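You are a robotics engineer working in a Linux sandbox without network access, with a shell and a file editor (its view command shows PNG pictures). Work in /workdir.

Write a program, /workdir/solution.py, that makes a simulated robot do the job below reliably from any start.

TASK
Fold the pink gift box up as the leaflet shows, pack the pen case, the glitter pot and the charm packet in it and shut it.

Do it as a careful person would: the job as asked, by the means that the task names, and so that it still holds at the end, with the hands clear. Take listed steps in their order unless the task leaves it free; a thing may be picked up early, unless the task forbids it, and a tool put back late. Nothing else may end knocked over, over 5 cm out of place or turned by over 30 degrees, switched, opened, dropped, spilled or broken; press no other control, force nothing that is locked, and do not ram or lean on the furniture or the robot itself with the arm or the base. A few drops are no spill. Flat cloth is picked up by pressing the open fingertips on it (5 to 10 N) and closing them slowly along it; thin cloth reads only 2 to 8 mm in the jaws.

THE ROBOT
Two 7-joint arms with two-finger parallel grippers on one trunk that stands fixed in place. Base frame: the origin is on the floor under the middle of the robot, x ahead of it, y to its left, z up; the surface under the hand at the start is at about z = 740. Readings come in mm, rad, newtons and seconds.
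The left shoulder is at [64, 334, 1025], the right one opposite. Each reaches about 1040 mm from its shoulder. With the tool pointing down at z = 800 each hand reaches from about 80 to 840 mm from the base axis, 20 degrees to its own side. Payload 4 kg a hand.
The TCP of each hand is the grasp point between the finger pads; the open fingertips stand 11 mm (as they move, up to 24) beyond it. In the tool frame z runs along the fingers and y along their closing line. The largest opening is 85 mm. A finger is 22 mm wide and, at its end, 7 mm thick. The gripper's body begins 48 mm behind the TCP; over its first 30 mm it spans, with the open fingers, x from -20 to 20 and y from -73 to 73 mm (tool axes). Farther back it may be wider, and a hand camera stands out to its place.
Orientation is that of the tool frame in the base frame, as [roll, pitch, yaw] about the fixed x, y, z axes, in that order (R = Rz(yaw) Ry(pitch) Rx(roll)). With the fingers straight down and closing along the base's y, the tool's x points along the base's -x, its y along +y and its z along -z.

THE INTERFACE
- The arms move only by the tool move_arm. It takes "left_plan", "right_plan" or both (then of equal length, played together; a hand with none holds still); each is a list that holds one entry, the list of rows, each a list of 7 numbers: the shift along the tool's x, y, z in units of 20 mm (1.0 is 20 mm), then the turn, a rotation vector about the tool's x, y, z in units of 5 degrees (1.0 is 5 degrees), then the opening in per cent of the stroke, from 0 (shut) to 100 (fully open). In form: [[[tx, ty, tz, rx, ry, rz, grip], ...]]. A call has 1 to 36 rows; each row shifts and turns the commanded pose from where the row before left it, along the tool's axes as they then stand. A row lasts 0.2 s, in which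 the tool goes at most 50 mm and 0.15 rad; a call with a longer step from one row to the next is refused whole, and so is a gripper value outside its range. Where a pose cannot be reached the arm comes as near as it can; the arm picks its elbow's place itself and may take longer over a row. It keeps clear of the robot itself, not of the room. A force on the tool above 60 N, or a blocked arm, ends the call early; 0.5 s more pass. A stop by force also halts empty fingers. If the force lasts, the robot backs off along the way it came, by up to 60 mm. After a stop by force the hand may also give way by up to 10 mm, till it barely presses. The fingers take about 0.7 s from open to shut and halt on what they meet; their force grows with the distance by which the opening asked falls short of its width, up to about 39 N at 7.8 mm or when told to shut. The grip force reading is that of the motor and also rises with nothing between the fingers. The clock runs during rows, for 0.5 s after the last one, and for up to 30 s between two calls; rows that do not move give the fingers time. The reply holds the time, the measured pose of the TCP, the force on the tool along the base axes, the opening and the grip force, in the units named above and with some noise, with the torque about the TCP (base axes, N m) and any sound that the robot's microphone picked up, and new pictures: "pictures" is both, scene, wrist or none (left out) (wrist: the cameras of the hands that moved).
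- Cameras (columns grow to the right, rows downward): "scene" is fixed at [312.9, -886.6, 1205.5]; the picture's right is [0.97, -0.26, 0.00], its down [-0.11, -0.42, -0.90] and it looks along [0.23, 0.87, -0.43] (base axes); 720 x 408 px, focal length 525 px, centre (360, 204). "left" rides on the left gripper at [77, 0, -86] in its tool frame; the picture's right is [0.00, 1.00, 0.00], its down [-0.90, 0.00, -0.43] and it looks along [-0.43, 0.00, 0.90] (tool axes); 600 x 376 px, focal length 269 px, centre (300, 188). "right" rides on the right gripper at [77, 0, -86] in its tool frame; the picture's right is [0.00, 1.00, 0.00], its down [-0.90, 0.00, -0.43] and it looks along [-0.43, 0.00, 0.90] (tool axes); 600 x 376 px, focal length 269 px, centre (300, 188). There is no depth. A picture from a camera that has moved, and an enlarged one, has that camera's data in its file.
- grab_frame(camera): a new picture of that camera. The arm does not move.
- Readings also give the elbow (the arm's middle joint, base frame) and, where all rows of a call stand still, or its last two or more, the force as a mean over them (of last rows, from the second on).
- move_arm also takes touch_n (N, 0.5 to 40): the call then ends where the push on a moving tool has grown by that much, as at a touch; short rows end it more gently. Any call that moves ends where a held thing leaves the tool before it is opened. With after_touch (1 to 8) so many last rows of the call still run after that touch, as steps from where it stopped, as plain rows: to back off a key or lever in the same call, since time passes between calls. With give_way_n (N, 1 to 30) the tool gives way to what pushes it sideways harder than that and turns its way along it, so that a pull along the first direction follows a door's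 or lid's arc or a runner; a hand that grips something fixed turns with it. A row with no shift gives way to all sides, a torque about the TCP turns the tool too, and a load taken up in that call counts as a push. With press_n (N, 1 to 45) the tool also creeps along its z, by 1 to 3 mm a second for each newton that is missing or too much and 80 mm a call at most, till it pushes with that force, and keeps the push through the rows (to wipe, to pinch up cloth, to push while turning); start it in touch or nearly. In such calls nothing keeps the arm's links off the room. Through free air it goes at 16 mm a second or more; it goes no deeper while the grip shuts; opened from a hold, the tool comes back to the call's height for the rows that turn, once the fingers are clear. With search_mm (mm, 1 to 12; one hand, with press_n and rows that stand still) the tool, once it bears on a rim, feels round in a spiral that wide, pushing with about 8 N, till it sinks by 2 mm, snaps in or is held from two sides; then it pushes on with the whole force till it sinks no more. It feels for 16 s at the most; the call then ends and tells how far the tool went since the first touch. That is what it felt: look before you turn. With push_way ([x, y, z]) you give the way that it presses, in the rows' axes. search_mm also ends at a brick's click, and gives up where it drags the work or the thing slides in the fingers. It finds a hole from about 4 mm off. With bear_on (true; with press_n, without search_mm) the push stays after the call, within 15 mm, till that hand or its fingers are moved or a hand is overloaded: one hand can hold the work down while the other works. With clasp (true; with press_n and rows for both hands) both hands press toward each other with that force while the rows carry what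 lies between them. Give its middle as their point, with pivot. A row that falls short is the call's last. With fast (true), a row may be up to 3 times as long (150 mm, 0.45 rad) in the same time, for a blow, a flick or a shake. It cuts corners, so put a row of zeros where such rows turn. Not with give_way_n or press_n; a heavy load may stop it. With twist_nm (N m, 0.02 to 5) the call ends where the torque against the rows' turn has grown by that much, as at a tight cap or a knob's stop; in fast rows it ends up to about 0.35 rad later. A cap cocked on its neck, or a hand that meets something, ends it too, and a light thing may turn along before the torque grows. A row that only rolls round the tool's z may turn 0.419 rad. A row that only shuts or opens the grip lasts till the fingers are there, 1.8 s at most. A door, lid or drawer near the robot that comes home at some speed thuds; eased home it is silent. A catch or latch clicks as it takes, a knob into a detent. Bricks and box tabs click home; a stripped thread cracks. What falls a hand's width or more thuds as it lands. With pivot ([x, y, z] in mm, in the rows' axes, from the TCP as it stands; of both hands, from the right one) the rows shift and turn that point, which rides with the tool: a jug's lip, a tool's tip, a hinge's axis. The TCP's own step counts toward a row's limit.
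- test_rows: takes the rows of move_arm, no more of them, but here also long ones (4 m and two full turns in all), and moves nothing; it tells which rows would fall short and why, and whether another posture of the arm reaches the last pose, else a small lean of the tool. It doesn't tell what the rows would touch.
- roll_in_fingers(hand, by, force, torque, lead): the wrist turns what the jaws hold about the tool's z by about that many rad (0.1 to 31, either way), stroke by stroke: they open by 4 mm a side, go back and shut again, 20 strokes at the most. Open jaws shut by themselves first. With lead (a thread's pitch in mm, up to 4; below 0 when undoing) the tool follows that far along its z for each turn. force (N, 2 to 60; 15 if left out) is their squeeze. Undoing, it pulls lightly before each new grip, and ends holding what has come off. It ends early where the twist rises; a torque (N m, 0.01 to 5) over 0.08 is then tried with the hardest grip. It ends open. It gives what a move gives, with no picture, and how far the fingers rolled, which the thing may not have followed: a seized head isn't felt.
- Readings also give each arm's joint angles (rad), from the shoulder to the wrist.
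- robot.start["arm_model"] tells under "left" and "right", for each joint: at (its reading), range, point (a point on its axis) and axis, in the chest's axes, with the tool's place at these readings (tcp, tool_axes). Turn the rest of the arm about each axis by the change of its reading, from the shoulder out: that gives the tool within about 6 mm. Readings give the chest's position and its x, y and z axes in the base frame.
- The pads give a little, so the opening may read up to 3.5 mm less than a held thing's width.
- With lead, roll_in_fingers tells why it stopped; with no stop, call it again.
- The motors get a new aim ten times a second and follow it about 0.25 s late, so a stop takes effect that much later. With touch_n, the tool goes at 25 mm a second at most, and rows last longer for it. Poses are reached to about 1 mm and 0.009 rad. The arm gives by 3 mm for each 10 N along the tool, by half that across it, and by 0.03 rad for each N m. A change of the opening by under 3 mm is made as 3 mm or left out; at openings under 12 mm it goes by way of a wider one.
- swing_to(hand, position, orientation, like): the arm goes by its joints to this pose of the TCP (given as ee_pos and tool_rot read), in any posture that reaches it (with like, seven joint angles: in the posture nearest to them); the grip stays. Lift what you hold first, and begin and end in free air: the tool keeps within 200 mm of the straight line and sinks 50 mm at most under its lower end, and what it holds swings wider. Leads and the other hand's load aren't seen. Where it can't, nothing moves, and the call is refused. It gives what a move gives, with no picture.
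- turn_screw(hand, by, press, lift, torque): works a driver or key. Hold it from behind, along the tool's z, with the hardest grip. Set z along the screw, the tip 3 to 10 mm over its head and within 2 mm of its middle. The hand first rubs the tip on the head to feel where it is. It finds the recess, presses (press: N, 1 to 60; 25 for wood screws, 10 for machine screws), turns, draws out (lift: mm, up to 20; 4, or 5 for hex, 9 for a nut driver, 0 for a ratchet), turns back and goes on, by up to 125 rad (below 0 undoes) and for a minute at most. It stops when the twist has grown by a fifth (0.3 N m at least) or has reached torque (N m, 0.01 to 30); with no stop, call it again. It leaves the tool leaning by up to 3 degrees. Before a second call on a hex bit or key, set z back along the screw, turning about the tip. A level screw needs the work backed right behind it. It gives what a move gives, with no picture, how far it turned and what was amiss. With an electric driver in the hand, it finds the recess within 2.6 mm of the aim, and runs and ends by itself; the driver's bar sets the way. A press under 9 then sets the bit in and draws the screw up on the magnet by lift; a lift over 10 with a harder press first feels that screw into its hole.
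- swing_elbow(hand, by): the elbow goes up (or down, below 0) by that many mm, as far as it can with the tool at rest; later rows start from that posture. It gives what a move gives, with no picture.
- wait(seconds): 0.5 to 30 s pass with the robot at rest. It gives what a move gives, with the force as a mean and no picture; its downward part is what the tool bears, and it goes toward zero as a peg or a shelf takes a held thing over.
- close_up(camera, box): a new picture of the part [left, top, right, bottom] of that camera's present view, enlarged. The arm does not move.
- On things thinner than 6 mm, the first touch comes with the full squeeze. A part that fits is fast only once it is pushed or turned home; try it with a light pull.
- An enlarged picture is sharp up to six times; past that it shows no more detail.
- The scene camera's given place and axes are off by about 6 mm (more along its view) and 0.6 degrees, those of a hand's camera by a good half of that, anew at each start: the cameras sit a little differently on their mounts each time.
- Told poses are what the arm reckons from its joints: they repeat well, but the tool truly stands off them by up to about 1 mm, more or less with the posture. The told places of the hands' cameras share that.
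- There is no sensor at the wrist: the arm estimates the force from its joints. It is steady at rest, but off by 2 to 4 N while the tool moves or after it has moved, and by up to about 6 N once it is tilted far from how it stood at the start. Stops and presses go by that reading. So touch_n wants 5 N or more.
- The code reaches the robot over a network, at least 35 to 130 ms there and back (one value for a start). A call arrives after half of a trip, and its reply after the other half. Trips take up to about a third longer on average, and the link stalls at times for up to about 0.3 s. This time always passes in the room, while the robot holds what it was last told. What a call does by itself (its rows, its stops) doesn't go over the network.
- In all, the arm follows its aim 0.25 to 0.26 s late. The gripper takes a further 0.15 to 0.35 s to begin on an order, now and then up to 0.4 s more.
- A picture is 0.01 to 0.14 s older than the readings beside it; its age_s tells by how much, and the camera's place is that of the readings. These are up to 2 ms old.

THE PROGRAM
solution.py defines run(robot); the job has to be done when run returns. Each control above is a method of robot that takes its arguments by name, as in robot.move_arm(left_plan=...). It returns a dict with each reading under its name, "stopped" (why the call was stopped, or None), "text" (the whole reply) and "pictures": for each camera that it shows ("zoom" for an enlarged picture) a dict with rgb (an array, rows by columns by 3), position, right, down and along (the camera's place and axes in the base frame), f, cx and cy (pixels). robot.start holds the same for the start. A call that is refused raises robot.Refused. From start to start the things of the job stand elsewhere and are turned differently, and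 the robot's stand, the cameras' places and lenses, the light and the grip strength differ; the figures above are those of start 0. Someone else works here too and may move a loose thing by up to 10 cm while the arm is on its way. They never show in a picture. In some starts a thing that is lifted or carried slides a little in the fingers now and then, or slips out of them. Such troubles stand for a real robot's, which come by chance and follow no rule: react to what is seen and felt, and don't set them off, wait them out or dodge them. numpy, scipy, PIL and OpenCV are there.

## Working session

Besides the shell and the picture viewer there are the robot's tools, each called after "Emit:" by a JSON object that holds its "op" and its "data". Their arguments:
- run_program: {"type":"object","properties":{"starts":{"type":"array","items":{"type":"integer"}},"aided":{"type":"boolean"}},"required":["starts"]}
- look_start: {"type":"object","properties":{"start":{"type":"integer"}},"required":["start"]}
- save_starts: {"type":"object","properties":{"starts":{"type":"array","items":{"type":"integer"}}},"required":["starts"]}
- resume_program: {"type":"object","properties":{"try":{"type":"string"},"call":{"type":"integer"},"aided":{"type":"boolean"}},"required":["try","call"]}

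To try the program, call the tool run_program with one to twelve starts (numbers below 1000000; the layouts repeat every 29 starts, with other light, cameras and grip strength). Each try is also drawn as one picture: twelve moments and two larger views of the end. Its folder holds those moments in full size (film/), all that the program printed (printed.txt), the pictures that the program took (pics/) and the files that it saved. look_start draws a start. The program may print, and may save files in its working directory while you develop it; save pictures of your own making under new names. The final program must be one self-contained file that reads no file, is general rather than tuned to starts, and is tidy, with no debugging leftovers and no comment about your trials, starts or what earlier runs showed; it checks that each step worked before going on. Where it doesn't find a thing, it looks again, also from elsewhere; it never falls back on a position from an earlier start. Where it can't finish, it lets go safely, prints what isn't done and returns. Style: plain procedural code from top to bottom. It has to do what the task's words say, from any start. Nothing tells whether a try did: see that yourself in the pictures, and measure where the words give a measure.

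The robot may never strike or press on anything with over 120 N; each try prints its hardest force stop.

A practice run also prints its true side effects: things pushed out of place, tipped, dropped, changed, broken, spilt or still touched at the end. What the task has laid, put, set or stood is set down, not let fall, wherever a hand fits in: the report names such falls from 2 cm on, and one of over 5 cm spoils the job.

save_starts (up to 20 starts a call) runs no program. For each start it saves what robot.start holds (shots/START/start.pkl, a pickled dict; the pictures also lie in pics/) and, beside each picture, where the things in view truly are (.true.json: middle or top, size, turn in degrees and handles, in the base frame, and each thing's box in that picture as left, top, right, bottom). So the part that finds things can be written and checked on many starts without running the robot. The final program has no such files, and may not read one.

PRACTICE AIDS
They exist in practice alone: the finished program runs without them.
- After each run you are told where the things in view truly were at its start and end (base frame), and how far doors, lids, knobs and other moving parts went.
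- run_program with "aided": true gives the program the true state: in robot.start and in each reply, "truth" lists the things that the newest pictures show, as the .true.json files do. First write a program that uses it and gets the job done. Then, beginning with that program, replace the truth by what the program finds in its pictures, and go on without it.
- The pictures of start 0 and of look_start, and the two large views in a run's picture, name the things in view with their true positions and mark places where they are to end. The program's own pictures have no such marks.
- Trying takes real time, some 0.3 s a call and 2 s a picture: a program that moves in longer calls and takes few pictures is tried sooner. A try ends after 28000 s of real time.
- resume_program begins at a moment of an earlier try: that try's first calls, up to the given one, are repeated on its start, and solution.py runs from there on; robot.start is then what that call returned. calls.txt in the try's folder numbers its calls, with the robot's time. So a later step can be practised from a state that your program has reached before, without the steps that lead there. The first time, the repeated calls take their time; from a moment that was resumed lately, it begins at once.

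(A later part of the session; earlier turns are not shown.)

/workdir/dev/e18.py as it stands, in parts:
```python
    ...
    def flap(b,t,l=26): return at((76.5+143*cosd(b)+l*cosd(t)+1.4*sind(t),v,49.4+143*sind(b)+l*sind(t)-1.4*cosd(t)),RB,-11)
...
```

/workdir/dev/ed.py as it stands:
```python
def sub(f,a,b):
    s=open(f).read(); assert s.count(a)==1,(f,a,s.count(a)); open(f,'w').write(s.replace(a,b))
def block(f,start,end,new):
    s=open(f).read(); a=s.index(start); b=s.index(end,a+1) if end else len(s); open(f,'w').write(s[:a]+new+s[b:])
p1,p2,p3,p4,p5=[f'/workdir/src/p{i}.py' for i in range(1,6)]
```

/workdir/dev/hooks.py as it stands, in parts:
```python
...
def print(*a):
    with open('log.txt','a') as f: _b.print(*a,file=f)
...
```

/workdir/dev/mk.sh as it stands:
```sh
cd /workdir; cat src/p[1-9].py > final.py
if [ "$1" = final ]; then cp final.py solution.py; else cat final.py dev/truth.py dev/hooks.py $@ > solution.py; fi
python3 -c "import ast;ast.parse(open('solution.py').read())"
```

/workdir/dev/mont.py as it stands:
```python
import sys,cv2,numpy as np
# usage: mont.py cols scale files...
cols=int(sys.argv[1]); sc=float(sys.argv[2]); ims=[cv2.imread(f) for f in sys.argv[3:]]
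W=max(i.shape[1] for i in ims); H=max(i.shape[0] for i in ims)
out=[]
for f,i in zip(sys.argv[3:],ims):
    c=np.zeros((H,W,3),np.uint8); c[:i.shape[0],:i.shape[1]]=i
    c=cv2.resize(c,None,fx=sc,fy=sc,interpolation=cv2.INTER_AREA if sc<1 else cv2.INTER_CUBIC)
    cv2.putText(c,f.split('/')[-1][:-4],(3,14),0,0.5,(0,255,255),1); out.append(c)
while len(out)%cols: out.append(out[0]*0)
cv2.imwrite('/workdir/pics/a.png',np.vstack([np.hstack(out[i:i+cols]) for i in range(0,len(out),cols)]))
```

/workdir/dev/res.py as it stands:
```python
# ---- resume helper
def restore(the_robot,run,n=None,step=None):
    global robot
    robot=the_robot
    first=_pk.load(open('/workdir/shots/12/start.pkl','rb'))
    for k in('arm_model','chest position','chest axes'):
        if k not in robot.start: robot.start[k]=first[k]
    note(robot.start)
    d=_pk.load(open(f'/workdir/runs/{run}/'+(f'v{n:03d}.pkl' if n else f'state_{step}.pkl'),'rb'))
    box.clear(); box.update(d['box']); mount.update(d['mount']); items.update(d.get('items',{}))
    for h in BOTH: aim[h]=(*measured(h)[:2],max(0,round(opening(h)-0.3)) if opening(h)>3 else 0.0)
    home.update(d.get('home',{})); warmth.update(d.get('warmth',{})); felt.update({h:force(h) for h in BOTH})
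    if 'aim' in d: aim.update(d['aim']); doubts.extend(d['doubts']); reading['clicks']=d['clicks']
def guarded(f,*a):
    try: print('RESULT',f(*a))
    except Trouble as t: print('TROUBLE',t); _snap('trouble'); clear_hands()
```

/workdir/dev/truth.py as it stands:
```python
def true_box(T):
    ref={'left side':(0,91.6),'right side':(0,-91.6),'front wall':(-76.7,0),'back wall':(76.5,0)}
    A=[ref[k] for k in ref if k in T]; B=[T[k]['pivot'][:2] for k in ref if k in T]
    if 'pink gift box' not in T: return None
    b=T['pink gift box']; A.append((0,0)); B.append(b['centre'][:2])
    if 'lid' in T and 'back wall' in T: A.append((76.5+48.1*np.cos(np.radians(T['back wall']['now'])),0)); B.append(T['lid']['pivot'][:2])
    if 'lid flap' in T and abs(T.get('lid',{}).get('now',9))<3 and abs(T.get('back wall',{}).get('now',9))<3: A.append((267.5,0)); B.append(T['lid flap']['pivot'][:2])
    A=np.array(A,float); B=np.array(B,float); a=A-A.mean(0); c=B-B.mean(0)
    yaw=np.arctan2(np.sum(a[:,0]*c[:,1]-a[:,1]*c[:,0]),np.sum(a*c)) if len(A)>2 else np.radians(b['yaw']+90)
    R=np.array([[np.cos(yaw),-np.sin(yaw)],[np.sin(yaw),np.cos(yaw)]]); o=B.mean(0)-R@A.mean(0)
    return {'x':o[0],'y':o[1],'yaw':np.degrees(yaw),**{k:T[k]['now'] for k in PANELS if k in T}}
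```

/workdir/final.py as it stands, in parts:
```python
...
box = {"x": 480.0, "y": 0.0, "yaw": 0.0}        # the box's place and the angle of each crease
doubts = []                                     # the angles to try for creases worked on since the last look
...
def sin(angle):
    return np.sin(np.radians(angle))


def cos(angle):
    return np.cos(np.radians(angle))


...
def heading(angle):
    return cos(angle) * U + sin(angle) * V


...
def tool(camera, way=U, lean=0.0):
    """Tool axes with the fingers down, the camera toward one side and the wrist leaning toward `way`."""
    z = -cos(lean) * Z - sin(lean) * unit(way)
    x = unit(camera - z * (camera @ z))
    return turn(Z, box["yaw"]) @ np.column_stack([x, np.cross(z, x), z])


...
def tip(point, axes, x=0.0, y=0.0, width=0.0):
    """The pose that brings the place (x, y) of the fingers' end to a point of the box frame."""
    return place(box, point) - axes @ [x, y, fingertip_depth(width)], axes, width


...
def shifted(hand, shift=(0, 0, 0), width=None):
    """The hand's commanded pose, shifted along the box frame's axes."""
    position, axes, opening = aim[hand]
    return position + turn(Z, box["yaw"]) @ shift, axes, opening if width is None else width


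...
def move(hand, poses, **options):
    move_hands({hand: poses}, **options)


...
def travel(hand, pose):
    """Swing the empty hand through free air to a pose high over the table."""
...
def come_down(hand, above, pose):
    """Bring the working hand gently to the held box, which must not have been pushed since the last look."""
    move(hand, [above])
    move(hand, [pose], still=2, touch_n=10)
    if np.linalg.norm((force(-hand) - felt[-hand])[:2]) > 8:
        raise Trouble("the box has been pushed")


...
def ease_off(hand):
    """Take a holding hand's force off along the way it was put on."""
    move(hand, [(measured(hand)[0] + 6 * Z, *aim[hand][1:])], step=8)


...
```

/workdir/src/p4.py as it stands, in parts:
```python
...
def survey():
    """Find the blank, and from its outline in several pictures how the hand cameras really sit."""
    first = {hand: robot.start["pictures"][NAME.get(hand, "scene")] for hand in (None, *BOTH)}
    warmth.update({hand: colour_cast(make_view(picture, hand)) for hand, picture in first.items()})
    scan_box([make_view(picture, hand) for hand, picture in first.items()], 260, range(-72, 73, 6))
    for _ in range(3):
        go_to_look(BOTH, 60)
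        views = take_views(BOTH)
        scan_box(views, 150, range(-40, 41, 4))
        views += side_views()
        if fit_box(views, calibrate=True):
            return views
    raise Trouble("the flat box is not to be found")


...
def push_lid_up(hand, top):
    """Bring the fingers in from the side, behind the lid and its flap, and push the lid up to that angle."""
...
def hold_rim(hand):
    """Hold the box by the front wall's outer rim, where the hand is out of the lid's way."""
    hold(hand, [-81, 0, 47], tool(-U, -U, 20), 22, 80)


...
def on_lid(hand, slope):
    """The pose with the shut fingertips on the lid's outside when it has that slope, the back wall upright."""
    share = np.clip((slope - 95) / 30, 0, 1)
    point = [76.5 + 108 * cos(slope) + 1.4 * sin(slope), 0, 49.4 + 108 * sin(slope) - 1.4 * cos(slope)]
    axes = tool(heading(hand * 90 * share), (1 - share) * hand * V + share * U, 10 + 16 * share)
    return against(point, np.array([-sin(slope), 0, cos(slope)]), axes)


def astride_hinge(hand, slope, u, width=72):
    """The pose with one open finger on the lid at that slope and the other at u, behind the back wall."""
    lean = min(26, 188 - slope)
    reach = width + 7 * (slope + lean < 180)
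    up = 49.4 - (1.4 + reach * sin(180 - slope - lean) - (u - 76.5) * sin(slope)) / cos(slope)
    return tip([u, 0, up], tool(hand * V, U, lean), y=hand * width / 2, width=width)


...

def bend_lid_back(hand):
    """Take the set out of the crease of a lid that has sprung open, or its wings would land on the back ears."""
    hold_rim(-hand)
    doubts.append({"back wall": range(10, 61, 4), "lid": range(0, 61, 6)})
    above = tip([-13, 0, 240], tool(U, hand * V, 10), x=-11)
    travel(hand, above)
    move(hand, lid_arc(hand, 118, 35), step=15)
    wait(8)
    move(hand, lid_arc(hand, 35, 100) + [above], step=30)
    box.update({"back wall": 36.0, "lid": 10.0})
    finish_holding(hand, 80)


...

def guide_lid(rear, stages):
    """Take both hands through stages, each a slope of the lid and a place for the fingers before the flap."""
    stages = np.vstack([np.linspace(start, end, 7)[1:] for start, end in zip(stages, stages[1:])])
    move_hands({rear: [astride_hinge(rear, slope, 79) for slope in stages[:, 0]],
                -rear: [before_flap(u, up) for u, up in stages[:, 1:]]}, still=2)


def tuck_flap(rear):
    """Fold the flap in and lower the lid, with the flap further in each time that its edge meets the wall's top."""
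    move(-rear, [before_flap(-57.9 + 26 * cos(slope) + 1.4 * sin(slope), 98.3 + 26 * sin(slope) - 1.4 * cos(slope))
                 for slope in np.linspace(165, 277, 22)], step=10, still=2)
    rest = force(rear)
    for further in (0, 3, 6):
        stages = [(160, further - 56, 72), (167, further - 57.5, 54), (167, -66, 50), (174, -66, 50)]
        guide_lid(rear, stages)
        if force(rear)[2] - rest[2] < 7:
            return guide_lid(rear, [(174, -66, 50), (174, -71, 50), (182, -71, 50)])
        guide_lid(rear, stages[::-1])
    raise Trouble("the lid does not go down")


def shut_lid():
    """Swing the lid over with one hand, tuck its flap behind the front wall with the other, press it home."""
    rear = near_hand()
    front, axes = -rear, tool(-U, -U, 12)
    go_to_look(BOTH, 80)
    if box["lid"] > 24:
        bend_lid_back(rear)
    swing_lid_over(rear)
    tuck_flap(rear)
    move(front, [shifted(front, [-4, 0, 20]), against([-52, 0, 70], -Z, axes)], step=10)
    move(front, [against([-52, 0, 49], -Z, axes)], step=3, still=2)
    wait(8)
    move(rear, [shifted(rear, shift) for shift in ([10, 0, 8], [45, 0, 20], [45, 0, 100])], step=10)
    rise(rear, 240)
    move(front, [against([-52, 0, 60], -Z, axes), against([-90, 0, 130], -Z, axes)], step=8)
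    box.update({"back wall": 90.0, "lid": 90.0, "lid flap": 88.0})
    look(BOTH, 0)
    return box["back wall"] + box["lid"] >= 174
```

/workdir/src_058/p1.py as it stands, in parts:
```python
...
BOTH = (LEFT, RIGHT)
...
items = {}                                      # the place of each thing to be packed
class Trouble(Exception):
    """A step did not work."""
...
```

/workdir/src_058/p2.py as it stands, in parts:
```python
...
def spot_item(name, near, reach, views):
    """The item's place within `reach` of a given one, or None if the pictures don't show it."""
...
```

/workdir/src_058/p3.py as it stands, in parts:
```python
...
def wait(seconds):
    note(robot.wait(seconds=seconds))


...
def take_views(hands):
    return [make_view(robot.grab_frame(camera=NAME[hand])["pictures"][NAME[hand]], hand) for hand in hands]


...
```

```bash
cd /workdir; python3 - <<'E'
exec(open('/workdir/dev/ed.py').read())
block(p4,"def bend_lid_back(","def guide_lid(",'''def behind_wall(hand, angle, share=0.0):
    """The pose with one open finger behind the back wall at that angle, the other swung that share over the lid."""
    axes = tool(heading(hand * 90 * share), U - 0.7 * (1 - share) * hand * V, (30 - 4 * share) * angle / 90)
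    return tip([76.5 + 41 * cos(angle), hand * 11, 41 * sin(angle)], axes, x=-11, y=hand * 36, width=72)


def swing_by_lid(hand):
    """Push the lid over, which stands the back wall up. Gives the poses that lead on, astride the lid's hinge."""
    push_lid_up(hand, 89)
    move(hand, [on_lid(hand, slope) for slope in np.linspace(95, 128, 14)], step=15, still=1)
    move(hand, [astride_hinge(hand, 128, 19 + 0.9 * width, width) for width in range(8, 73, 8)], still=2)
    move(hand, [astride_hinge(hand, slope, 84) for slope in np.linspace(130, 141, 6)], step=10, still=1)
    return [astride_hinge(hand, slope, 84) for slope in np.linspace(143, 160, 9)]


def swing_by_wall(hand):
    """The same for a lid that has sprung open: its wings clear the ears only if the wall itself is pushed."""
    position, axes, width = behind_wall(hand, 30)
    above, middle, low = ((position + shift, axes, width) for shift in ([50, 0, 200], [35, 0, 50], [20, 0, 0]))
    travel(hand, above)
    come_down(hand, middle, low)
    move(hand, [behind_wall(hand, angle) for angle in np.linspace(30, 94, 17)], step=8, still=1)
    move(hand, [behind_wall(hand, 92, share) for share in np.linspace(0, 0.42, 10)], still=1)
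    return [behind_wall(hand, 90, share) for share in np.linspace(0.46, 1, 13)]


def swing_lid_over(rear):
    """Bring the lid of the held box nearly down, while the holding hand makes way and goes before the flap."""
    hold_rim(-rear)
    doubts.append({"back wall": range(20, 91, 10), "lid": range(0, 97, 8), "lid flap": (20, 55, 88)})
    onward = swing_by_lid(rear) if box["lid"] < 24 else swing_by_wall(rear)
    ease_off(-rear)
    move(-rear, [shifted(-rear, [-22, 0, 3]), before_flap(-108, 120)], step=10)
    move(rear, onward, step=6)
    move(rear, [astride_hinge(rear, 160, 79)], step=3, still=1)


''')
sub(p4,"""    if box["lid"] > 24:
        bend_lid_back(rear)
""","")
E
cat > dev/x4.py <<'E'
_bf=before_flap; OFF=[-14]; CNT=[0]
def before_flap(u,up): return _bf(max(u+OFF[0],min(u,-73)) if up<85 else u,up)
_sw=swing_lid_over
def swing_lid_over(rear):
    global _SNAP
    CNT[0]+=1
    if CNT[0]>1: OFF[0]=0
    if CNT[0]>2: raise SystemExit
    _SNAP=('swing_lid_over','swing_by_wall','come_down','tuck_flap','guide_lid') if CNT[0]>1 else ()
    _sw(rear)
def run(r):
    try: restore(r,'061_start117',step='shut_the_lid'); guarded(attempt,'shut the lid',shut_lid)
    except SystemExit: pass
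E
bash dev/mk.sh dev/res.py dev/x4.py; cat dev/dry.py
```

```text
# dry run: checks reach (wrist distance) and wrist roll for every commanded pose
import sys,pickle,json,numpy as np,traceback,inspect
src=''.join(open(f'/workdir/src/p{i}.py').read() for i in range(1,10) if __import__('os').path.exists(f'/workdir/src/p{i}.py'))
def dry(x0,y0,yaw,its,edge,tag):
    G={}; exec(src,G); st=pickle.load(open('/workdir/shots/12/start.pkl','rb'))
    Rot=G['Rotation']; worst={}; Q={1:np.array(st['left_joint angles']),-1:np.array(st['right_joint angles'])}
    lim=np.array(st['arm_model']['left']['range'])
    def where():
        n=[f.function for f in inspect.stack()[2:] if f.filename=='<string>' and f.function not in('move','move_hands','travel','rise','<listcomp>','attempt','run','<lambda>')]
        return '/'.join(n[::-1])
    def cloud(w):
        P=[]
        def bx(x,y,z): P.extend(np.stack(np.meshgrid(*[np.linspace(a,b,max(2,int((b-a)/9)+1)) for a,b in(x,y,z)]),-1).reshape(-1,3))
        bx((-11,11),(-12.6-w/2,12.6+w/2),(0,42)); bx((-18,18),(-35-w/3,35+w/3),(62,75)); bx((-18,18),(-61-w/7,61+w/7),(80,105)); bx((-53,-30),(-20,20),(105,143)); bx((65,95),(-22,22),(105,135))
        for z in range(110,340,12):
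            for a in range(0,360,20): P.append(np.array([np.cos(np.radians(a)),np.sin(np.radians(a)),0])*(38 if z<190 else 48)+[0,0,z])
        return np.array(P)*[1,1,-1]+[0,0,24]
    CL={}; from scipy.spatial import cKDTree
    def check(h,p,R,w):
        if np.linalg.norm(P[1][0]-P[-1][0])<330:
            c=[P[k][0]+CL.setdefault(round(P[k][2]),None if round(P[k][2]) in CL else cloud(P[k][2]))@P[k][1].T for k in(1,-1)]
            g=cKDTree(c[0]).query(c[1],distance_upper_bound=30)[0].min()
            if g<18: worst[(w,h,'gap')]=max(worst.get((w,h,'gap'),-1e9),-round(g))
        d=p-310*R[:,2]-np.array([64,h*334,1025]); r=np.linalg.norm(d)
        az=np.degrees(np.arctan2(R[1,0],R[0,0])-np.arctan2(-d[1],-d[0])); az=abs((az+180)%360-180)
        for k,bad,val in(('far',r>722,r),('near',r<280,-r),('roll',az<22,-az)):
            if bad and not w.startswith('survey/go_to_look'): worst[(w,h,k)]=max(worst.get((w,h,k),-1e9),round(val))
    class R:
        start=st; Refused=KeyError; pose={h:G['measured'].__call__ for h in ()}
        def reply(s):
            r={'text':'heard: click','stopped':None,'t':0}
            for h,n in G['NAME'].items():
                p,A,w=P[h]; r[n+'_ee_pos']=p; r[n+'_tool_rot']=Rot.from_matrix(A).as_euler('xyz'); r[n+'_gripper_width']=s.width or w or 5
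                r[n+'_contact_force']=[0,0,max(0,767-p[2])*2]
            return r
        width=0
        def move_arm(s,pictures=None,**k):
            w=where()
            for h,n in G['NAME'].items():
                for row in k.get(n+'_plan',[[]])[0]:
                    assert np.linalg.norm(row[:3])<=2.5 and np.linalg.norm(row[3:6])*5<8.59 and 0<=row[6]<=100,row
                    json.dumps(row); p,A,_=P[h]; P[h]=(p+A@row[:3]*20,A@Rot.from_rotvec(np.array(row[3:6])*5,degrees=True).as_matrix(),row[6]*.85); check(h,*P[h][:2],w)
            C[0]+=1; return s.reply()
        def swing_to(s,hand,position,orientation,like):
            h=1 if hand=='left' else -1; P[h]=(np.array(position),Rot.from_euler('xyz',orientation).as_matrix(),P[h][2]); check(h,*P[h][:2],where()+'~'); C[0]+=1; return s.reply()
        def wait(s,seconds): return s.reply()
    C=[0]; rob=R()
    P={h:(np.array(st[n+'_ee_pos']),Rot.from_euler('xyz',st[n+'_tool_rot']).as_matrix(),85) for h,n in G['NAME'].items()}
    G['box'].update(x=x0,y=y0,yaw=yaw)
    G.update(take_views=lambda hs:[0]*len(hs),make_view=lambda *a:0,colour_cast=lambda v:0,scan_box=lambda *a:0,locate_box=lambda v:True,scan_creases=lambda *a:0,fit_box=lambda *a,**k:True,table_edge=lambda v:edge)
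    def spot(name,near,reach,views):
        if reach<200: rob.width=2*G['ITEMS'][name][1][:,1].max(); return dict(near)
        return dict(near) if name in G['items'] else dict(zip(('x','y','yaw'),its[name]))
    G['spot_item']=spot; G['felt'].update({1:np.zeros(3),-1:np.zeros(3)}); real=G['posture']; G['posture']=lambda h,p: (np.zeros(7),0) if inspect.stack()[1].function=='travel' else real(h,p)
    G['run'](rob); print(tag,(x0,y0,yaw),'calls',C[0],{f'{w}:{h}:{k}':abs(v) for (w,h,k),v in worst.items()})
if __name__=='__main__':
    for s in map(int,sys.argv[1:]):
        T={e['name']:e for c in('scene','left','right') for e in json.load(open(f'/workdir/shots/{s}/pics/000_{c}.true.json'))['things']}
        b=T['pink gift box']; x0,y0=b['centre'][:2]
        dry(x0,y0,b['yaw']+90,{n:(*T[n]['centre'][:2],T[n]['yaw']+(90 if n=='pen case' else 0)) for n in('pen case','glitter pot','charm packet')},x0-(254 if x0>560 else 240),s)
```

Emit:
{"op": "resume_program", "data": {"try": "061_start117", "call": 417, "aided": true}}

```text
start 117: the program ran to its end; ended at 1245 s after 80 calls; force stops 0; side effects: none; picture: runs/068_start117/film.png
truly, at the start (base frame, mm): pink gift box middle [554.0, -119.0, 741.0], turned -126.0 degrees; pen case middle [566.0, 242.0, 749.0], turned 111.0 degrees; pink gift box inside top [556.0, -120.0, 743.0], turned -126.0 degrees; glitter pot middle [425.0, -336.0, 750.0], turned -88.0 degrees; charm packet middle [525.0, -341.0, 749.0], turned -82.0 degrees; pink gift box inner wall middle [429.0, -28.0, 741.0], turned to 0.0 degrees (shut 90.0, open 0.0); pink gift box wall top middle [450.0, -44.0, 741.0], turned to -0.0 degrees (shut 90.0, open 0.0); pink gift box front wall middle [473.0, -60.0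, 741.0], turned to -0.0 degrees (shut 90.0, open 0.0); pink gift box right side middle [487.0, -213.0, 741.0], turned to 0.0 degrees (shut 90.0, open 0.0); pink gift box right back ear middle [568.0, -271.0, 741.0], turned to 0.0 degrees (shut 90.0, open 0.0); pink gift box left front ear middle [539.0, 35.0, 741.0], turned to -0.0 degrees (shut 90.0, open 0.0); pink gift box right front ear middle [404.0, -153.0, 741.0], turned to -0.0 degrees (shut 90.0, open 0.0); pink gift box right lid wing middle [655.0, -321.0, 741.0], turned to 0.0 degrees (shut 90.0, open 0.0); pink gift box back wall middle [636.0, -178.0, 741.0], turned to -0.0 degrees (shut 90.0, open 0.0); pink gift box left side middle [622.0, -25.0, 741.0], turned to 0.0 degrees (shut 90.0, open 0.0); pink gift box lid middle [714.0, -234.0, 741.0], turned to 0.0 degrees (shut 90.0, open 0.0)
truly, at the end (base frame, mm): pink gift box middle [391.0, -91.0, 741.0], turned -94.0 degrees; pen case middle [442.0, -93.0, 752.0], turned -4.0 degrees; pink gift box inside top [392.0, -91.0, 743.0], turned -94.0 degrees; glitter pot middle [370.0, -51.0, 753.0], turned -92.0 degrees; charm packet middle [367.0, -122.0, 752.0], turned -93.0 degrees; pink gift box lid flap middle [447.0, -95.0, 934.0], turned to -0.5 degrees (shut 90.0, open 0.0); pink gift box left lid wing middle [463.0, -9.0, 845.0], turned to 90.1 degrees (shut 90.0, open 0.0); pink gift box right lid wing middle [450.0, -181.0, 845.0], turned to 92.9 degrees (shut 90.0, open 0.0); pink gift box lid middle [475.0, -97.0, 847.0], turned to 56.0 degrees (shut 90.0, open 0.0); pink gift box left side middle [397.0, 0.0, 766.0], turned to 91.4 degrees (shut 90.0, open 0.0); pink gift box right side middle [384.0, -181.0, 766.0], turned to 91.2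 degrees (shut 90.0, open 0.0); pink gift box left back ear middle [469.0, -32.0, 765.0], turned to 89.4 degrees (shut 90.0, open 0.0); pink gift box wall top middle [317.0, -85.0, 790.0], turned to 87.9 degrees (shut 90.0, open 0.0); pink gift box right back ear middle [459.0, -160.0, 765.0], turned to 88.8 degrees (shut 90.0, open 0.0); pink gift box inner wall middle [321.0, -86.0, 766.0], turned to 91.2 degrees (shut 90.0, open 0.0); pink gift box back wall middle [482.0, -97.0, 760.0], turned to 51.8 degrees (shut 90.0, open 0.0)
truly, parts that move: pink gift box inner wall turns from 90 (shut) to 0 (open) degrees: 0 at the start, 0 to 91.2 on the way, 91.2 at the end; pink gift box wall top turns from 90 (shut) to 0 (open) degrees: -0 at the start, -0 to 92 on the way, 87.9 at the end; pink gift box front wall turns from 90 (shut) to 0 (open) degrees: -0 at the start, -0 to 90.5 on the way, 89.4 at the end; pink gift box right side turns from 90 (shut) to 0 (open) degrees: 0 at the start, 0 to 91.2 on the way, 91.2 at the end; pink gift box right back ear turns from 90 (shut) to 0 (open) degrees: 0 at the start, 0 to 92.1 on the way, 88.8 at the end; pink gift box left front ear turns from 90 (shut) to 0 (open) degrees: -0 at the start, -0 to -0 on the way, -0 at the end; pink gift box right front ear turns from 90 (shut) to 0 (open) degrees: -0 at the start, -0 to -0 on the way, -0 at the end; pink gift box right lid wing turns from 90 (shut) to 0 (open) degrees: 0 at the start, 0 to 93.7 on the way, 92.9 at the end
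```

```bash
cd /workdir; d=$(ls -d runs/*_start117 | tail -1); cat $d/log.txt | sed "s/{.*}//" | cut -c1-200;  python3 dev/mont.py 4 0.8 $(ls $d/s[0-9]*.png | head -12)
```

```text
== shut the lid t=1018.1 []
  v1 t=1047 n=1 ok (415,-115,-1.3) err [ 1.4  0.7 -0.2] FW=90/89 WT=76/92 IW=90/87 BW=44/43 LF=53/50 LS=97/91 LFE=91/0 LBE=99/91 LLW=97/90 RS=96/91 RFE=101/0 RBE=98/92 RLW=97/94
   TEXT stopped in row 4 (right hand): the held thing left the tool; the commanded pose is now the measured one
  v2 t=1136 n=2 ok (415,-116,-1.0) err [-9.1  0.4 -0. ] FW=96/89 WT=74/88 IW=90/91 BW=39/89 lid=62/52 LF=97/20 RBE=98/89
shut the lid: not right yet
  v3 t=1162 n=1 ok (416,-116,-1.1) err [-2.6  0.7 -0. ] BW=42/50 LFE=88/0
   s1 come_down:2 t=1170 3.0 -0.0 0 slopes [ 50. 102. 122.] tip [ 57.1 211.3]  F [-4.  3. 23.] [-0. -0.  1.] w 72.8/0
   s2 come_down:3 t=1174 3.0 -1.0 0 slopes [ 50. 102. 122.] tip [ 57.1 211.3]  F [-4.  2. 22.] [ 1. -0. -0.] w 72.3/0
   s3 swing_by_wall:6 t=1178 3.0 -1.0 0 slopes [ 90. 143. 163.] tip [-76.  146.8]  F [-4.  3. 22.] [ 8. -1.  1.] w 73.3/1
   s4 swing_by_wall:7 t=1182 3.0 -1.0 0 slopes [ 90. 153. 173.] tip [-90.2 119.8]  F [-5.  1. 22.] [ 5. -0.  0.] w 72.8/2
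   s5 swing_lid_over:6 t=1186 -5.0 -1.0 -1 slopes [ 85. 152. 172.] tip [-83.9 123.1]  F [-1.  0. -1.] [-0. -0.  1.] w 71.5/0
   s6 swing_lid_over:7 t=1190 -19.0 23.0 -3 slopes [ 84. 156. 176.] tip [-88.6 110.8]  F [-0.  1.  0.] [ 0. -0. -0.] w 71.5/0
   s7 swing_lid_over:8 t=1192 -20.0 27.0 -3 slopes [ 84. 155. 175.] tip [-87.7 113.1]  F [-1.  1.  0.] [-0.  0. -0.] w 71.5/0
   s8 tuck_flap:2 t=1198 -17.0 26.0 -3 slopes [ 87. 173. 200.] tip [-99.9  53.6]  F [-1.  1.  1.] [-0.  0. -0.] w 71.5/0
   s9 guide_lid:3 t=1204 -21.0 25.0 -3 slopes [ 88. 180. 158.] tip [-101.    65.5]  F [ 4.  2. 10.] [ 0.  1. -1.] w 71.5/0
   s10 guide_lid:3 t=1207 -26.0 24.0 -3 slopes [ 88. 180. 155.] tip [-100.3   66.9]  F [4. 0. 8.] [ 1. -0.  5.] w 72.3/1
  v4 t=1245 n=2 ok (419,-92,-3.8) err [28.2 -1.6  0.4] BW=90/52 lid=90/56 LF=15/-0
RESULT None
```

```bash
cd /workdir; python3 - <<'E'
exec(open('/workdir/dev/ed.py').read())
sub(p4,"""    return tip([76.5 + 41 * cos(angle), hand * 11, 41 * sin(angle)], axes, x=-11, y=hand * 36, width=72)""",
"""    point = [76.5 + 41 * cos(angle), -hand * 11, 41 * sin(angle) + 11 * share ** 2]
    return tip(point, axes, x=-11, y=hand * 36, width=72)""")
block(p4,"def swing_by_lid(","def guide_lid(",'''def swing_by_lid(hand):
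    """Push the lid over, which stands the back wall up, and open the fingers astride its hinge."""
    push_lid_up(hand, 89)
    move(hand, [on_lid(hand, slope) for slope in np.linspace(95, 128, 14)], step=15, still=1)
    move(hand, [astride_hinge(hand, 128, 19 + 0.9 * width, width) for width in range(8, 73, 8)], still=2)
    move(hand, [astride_hinge(hand, slope, 84) for slope in np.linspace(130, 141, 6)], step=10, still=1)
    return 141


def swing_by_wall(hand):
    """The same for a lid that has sprung open, whose wings clear the ears only if the wall itself is pushed."""
    position, axes, width = behind_wall(hand, 30)
    above, middle, low = ((position + shift, axes, width) for shift in ([50, 0, 200], [35, 0, 50], [20, 0, 0]))
    travel(hand, above)
    come_down(hand, middle, low)
    move(hand, [behind_wall(hand, angle) for angle in np.linspace(30, 94, 17)], step=8, still=1)
    move(hand, [behind_wall(hand, 91, share) for share in np.linspace(0, 1, 22)], still=1)
    return 153


def swing_lid_over(rear):
    """Bring the lid of the held box nearly down, while the holding hand makes way and goes before the flap."""
    hold_rim(-rear)
    doubts.extend([{"back wall": range(10, 91, 10), "lid": range(0, 97, 6)}, {"lid flap": range(48, 91, 6)}])
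    reached = swing_by_lid(rear) if box["lid"] < 24 else swing_by_wall(rear)
    ease_off(-rear)
    move(-rear, [shifted(-rear, [-22, 0, 3]), before_flap(-108, 105)], step=10)
    move(rear, [astride_hinge(rear, slope, 84) for slope in np.linspace(reached + 2, 160, 9)], step=6)
    move(rear, [astride_hinge(rear, 160, 79)], step=3, still=1)


''')
sub(p4,"np.linspace(165, 277, 22)","np.linspace(195, 277, 21)")
sub(p4,"""    return box["back wall"] + box["lid"] >= 174""","""    views = take_views(BOTH)
    showing = [name for name, state in items.items() if spot_item(name, state, 60, views)]
    return box["back wall"] + box["lid"] >= 174 and len(showing) < 2""")
E
cat > dev/x4.py <<'E'
CNT=[0]
_sw=swing_lid_over
def swing_lid_over(rear):
    global _SNAP
    CNT[0]+=1
    if CNT[0]>2: raise SystemExit
    _SNAP=('swing_lid_over','swing_by_wall','tuck_flap','guide_lid') if CNT[0]>1 else ()
    _sw(rear)
_gl=guide_lid
def guide_lid(rear,stages):
    if CNT[0]>1: return _gl(rear,stages)
    _gl(rear,stages); wait(5); _gl(rear,stages[::-1]); raise Trouble('injected')
def run(r):
    try: restore(r,'061_start117',step='shut_the_lid'); guarded(attempt,'shut the lid',shut_lid)
    except SystemExit: pass
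E
bash dev/mk.sh dev/res.py dev/x4.py
python3 - <<'E'
import numpy as np
exec(open('/workdir/src/p1.py').read()+open('/workdir/src/p2.py').read()+open('/workdir/src/p3.py').read()+open('/workdir/src/p4.py').read())
for h in BOTH: print(behind_wall(h,91,1)[0].round(1),astride_hinge(h,153,77)[0].round(1),np.abs(behind_wall(h,91,1)[1]-astride_hinge(h,153,77)[1]).max())
E
```

```text
[530.5   0.  822.1] [531.6   0.  822.2] 0.004526184150331569
[530.5  -0.  822.1] [531.6   0.  822.2] 0.004526184150331569
```

Emit:
{"op": "resume_program", "data": {"try": "061_start117", "call": 417, "aided": true}}

```text
start 117: the program ran to its end; ended at 1254 s after 85 calls; force stops 0; side effects: none; picture: runs/069_start117/film.png
truly, at the start (base frame, mm): pink gift box middle [554.0, -119.0, 741.0], turned -126.0 degrees; pen case middle [566.0, 242.0, 749.0], turned 111.0 degrees; pink gift box inside top [556.0, -120.0, 743.0], turned -126.0 degrees; glitter pot middle [425.0, -336.0, 750.0], turned -88.0 degrees; charm packet middle [525.0, -341.0, 749.0], turned -82.0 degrees; pink gift box inner wall middle [429.0, -28.0, 741.0], turned to 0.0 degrees (shut 90.0, open 0.0); pink gift box wall top middle [450.0, -44.0, 741.0], turned to -0.0 degrees (shut 90.0, open 0.0); pink gift box front wall middle [473.0, -60.0, 741.0], turned to -0.0 degrees (shut 90.0, open 0.0); pink gift box right side middle [487.0, -213.0, 741.0], turned to 0.0 degrees (shut 90.0, open 0.0); pink gift box right back ear middle [568.0, -271.0, 741.0], turned to 0.0 degrees (shut 90.0, open 0.0); pink gift box left front ear middle [539.0, 35.0, 741.0], turned to -0.0 degrees (shut 90.0, open 0.0); pink gift box right front ear middle [404.0, -153.0, 741.0], turned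 to -0.0 degrees (shut 90.0, open 0.0); pink gift box right lid wing middle [655.0, -321.0, 741.0], turned to 0.0 degrees (shut 90.0, open 0.0); pink gift box back wall middle [636.0, -178.0, 741.0], turned to -0.0 degrees (shut 90.0, open 0.0); pink gift box left side middle [622.0, -25.0, 741.0], turned to 0.0 degrees (shut 90.0, open 0.0); pink gift box lid middle [714.0, -234.0, 741.0], turned to 0.0 degrees (shut 90.0, open 0.0)
truly, at the end (base frame, mm): pink gift box right lid wing middle [420.0, -203.0, 768.0], turned to 92.9 degrees (shut 90.0, open 0.0); pink gift box left lid wing middle [424.0, -30.0, 768.0], turned to 90.1 degrees (shut 90.0, open 0.0); pink gift box right side middle [415.0, -208.0, 766.0], turned to 91.2 degrees (shut 90.0, open 0.0); pink gift box left side middle [419.0, -26.0, 766.0], turned to 91.4 degrees (shut 90.0, open 0.0); pink gift box lid middle [424.0, -117.0, 787.0], turned to 94.6 degrees (shut 90.0, open 0.0); pink gift box wall top middle [344.0, -115.0, 789.0], turned to 91.7 degrees (shut 90.0, open 0.0); pink gift box inner wall middle [347.0, -115.0, 766.0], turned to 87.4 degrees (shut 90.0, open 0.0); pink gift box back wall middle [495.0, -119.0, 766.0], turned to 87.5 degrees (shut 90.0, open 0.0); pink gift box front wall middle [340.0, -115.0, 766.0], turned to 89.4 degrees (shut 90.0, open 0.0)
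truly, parts that move: pink gift box inner wall turns from 90 (shut) to 0 (open) degrees: 0 at the start, 0 to 87.4 on the way, 87.4 at the end; pink gift box wall top turns from 90 (shut) to 0 (open) degrees: -0 at the start, -0 to 92 on the way, 91.7 at the end; pink gift box front wall turns from 90 (shut) to 0 (open) degrees: -0 at the start, -0 to 90.5 on the way, 89.4 at the end; pink gift box right side turns from 90 (shut) to 0 (open) degrees: 0 at the start, 0 to 91.2 on the way, 91.2 at the end; pink gift box right back ear turns from 90 (shut) to 0 (open) degrees: 0 at the start, 0 to 92 on the way, 89.5 at the end; pink gift box left front ear turns from 90 (shut) to 0 (open) degrees: -0 at the start, -0 to -0 on the way, -0 at the end; pink gift box right front ear turns from 90 (shut) to 0 (open) degrees: -0 at the start, -0 to -0 on the way, -0 at the end; pink gift box right lid wing turns from 90 (shut) to 0 (open) degrees: 0 at the start, 0 to 93.7 on the way, 92.9 at the end
```

```bash
cd /workdir; d=$(ls -d runs/*_start117 | tail -1); cat $d/log.txt | sed "s/{.*}//" | cut -c1-200;  python3 dev/mont.py 4 0.8 $(ls $d/s[0-9]*.png | head -12)
```

```text
== shut the lid t=1018.1 []
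  v1 t=1047 n=1 ok (414,-115,-1.4) err [ 0.7  0.6 -0.3] FW=92/89 WT=76/92 IW=90/87 BW=44/43 LF=52/50 LS=98/91 LFE=91/0 LBE=99/91 LLW=98/90 RS=96/91 RFE=101/0 RBE=98/92 RLW=97/94
shut the lid: injected
   s1 trouble t=1103 5.0 -1.0 0 slopes [ 86. 166. 258.] tip [-67.2  44.5]  F [-6. -0.  0.] [ 5. -0. -1.] w 73.6/2
   TEXT left hand out of reach, approached as far as the arm can: row 1 (row 1: the arm would meet the other arm; short by 34.0 mm and 0.0 rad)
the left hand could not be lifted clear: a move ended early: out of reach
  v2 t=1125 n=2 ok (416,-116,-1.4) err [6.2 0.1 0.3] FW=85/89 BW=58/51 lid=45/52 LF=49/56 RBE=98/89
  v3 pen case NONE
  v4 glitter pot (388,-79,-1) err -0.1 -2.1 -1.9 z=753 tilt=0
  v5 charm packet (388,-149,-1) err 0.4 0.5 -0.5 z=752 tilt=0
   clear_lane -> -114.3
  v6 t=1170 n=1 ok (417,-116,-1.6) err [ 6.3  0.6 -0. ]
   s2 swing_by_wall:6 t=1186 -7.0 -1.0 0 slopes [ 84. 136. 192.] tip [-60.3 140.8]  F [-0.  3. 22.] [ 2. -0. -0.] w 72.8/0
   s3 swing_by_wall:7 t=1192 -7.0 -1.0 0 slopes [ 84. 151. 205.] tip [-79.5 101.2]  F [-2.  3. 22.] [ 2. -1.  3.] w 73.3/0
   s4 swing_lid_over:6 t=1195 -7.0 -1.0 1 slopes [ 84. 153. 200.] tip [-82.6 101.8]  F [ 0. -1. -0.] [-0. -0.  1.] w 72.8/0
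   s5 swing_lid_over:7 t=1198 -7.0 -1.0 1 slopes [ 85. 158. 205.] tip [-87.9  85. ]  F [-0. -2. -0.] [-0. -1.  2.] w 72.8/0
   s6 swing_lid_over:8 t=1200 -8.0 -1.0 1 slopes [ 85. 158. 205.] tip [-88.4  84.7]  F [-0. -2. -0.] [ 1. -1.  0.] w 72.8/0
   s7 tuck_flap:2 t=1206 1.0 -1.0 1 slopes [ 85. 160. 263.] tip [-58.8  58. ]  F [-4.  2. -0.] [ 3. -1.  1.] w 73.3/1
   s8 guide_lid:3 t=1211 1.0 -0.0 1 slopes [ 87. 174. 265.] tip [-66.8  24.9]  F [-3.  1.  3.] [ 1. -1.  1.] w 72.8/1
   s9 guide_lid:3 t=1214 0.0 -1.0 1 slopes [ 88. 182. 267.] tip [-66.2   4.7]  F [-0. -0.  3.] [-1. -0.  0.] w 72.3/0
  v7 t=1252 n=2 ok (421,-116,-1.2) err [4.1 0.4 0.2] BW=90/88 lid=90/95 LF=90/85 RS=93/91
  v8 pen case NONE
  v9 glitter pot NONE
  v10 charm packet NONE
RESULT None
```

```bash
cd /workdir && ls && cp -r src src_069 && wc -l src/*.py && cat dev/mk.sh
```

```text
dev
final.py
pics
runs
shots
solution.py
src
src_041
src_043
src_054
src_055
src_057
src_058
start0
  132 src/p1.py
  315 src/p2.py
  218 src/p3.py
  659 src/p4.py
   60 src/p5.py
 1384 total
cd /workdir; cat src/p[1-9].py > final.py
if [ "$1" = final ]; then cp final.py solution.py; else cat final.py dev/truth.py dev/hooks.py $@ > solution.py; fi
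python3 -c "import ast;ast.parse(open('solution.py').read())"
```

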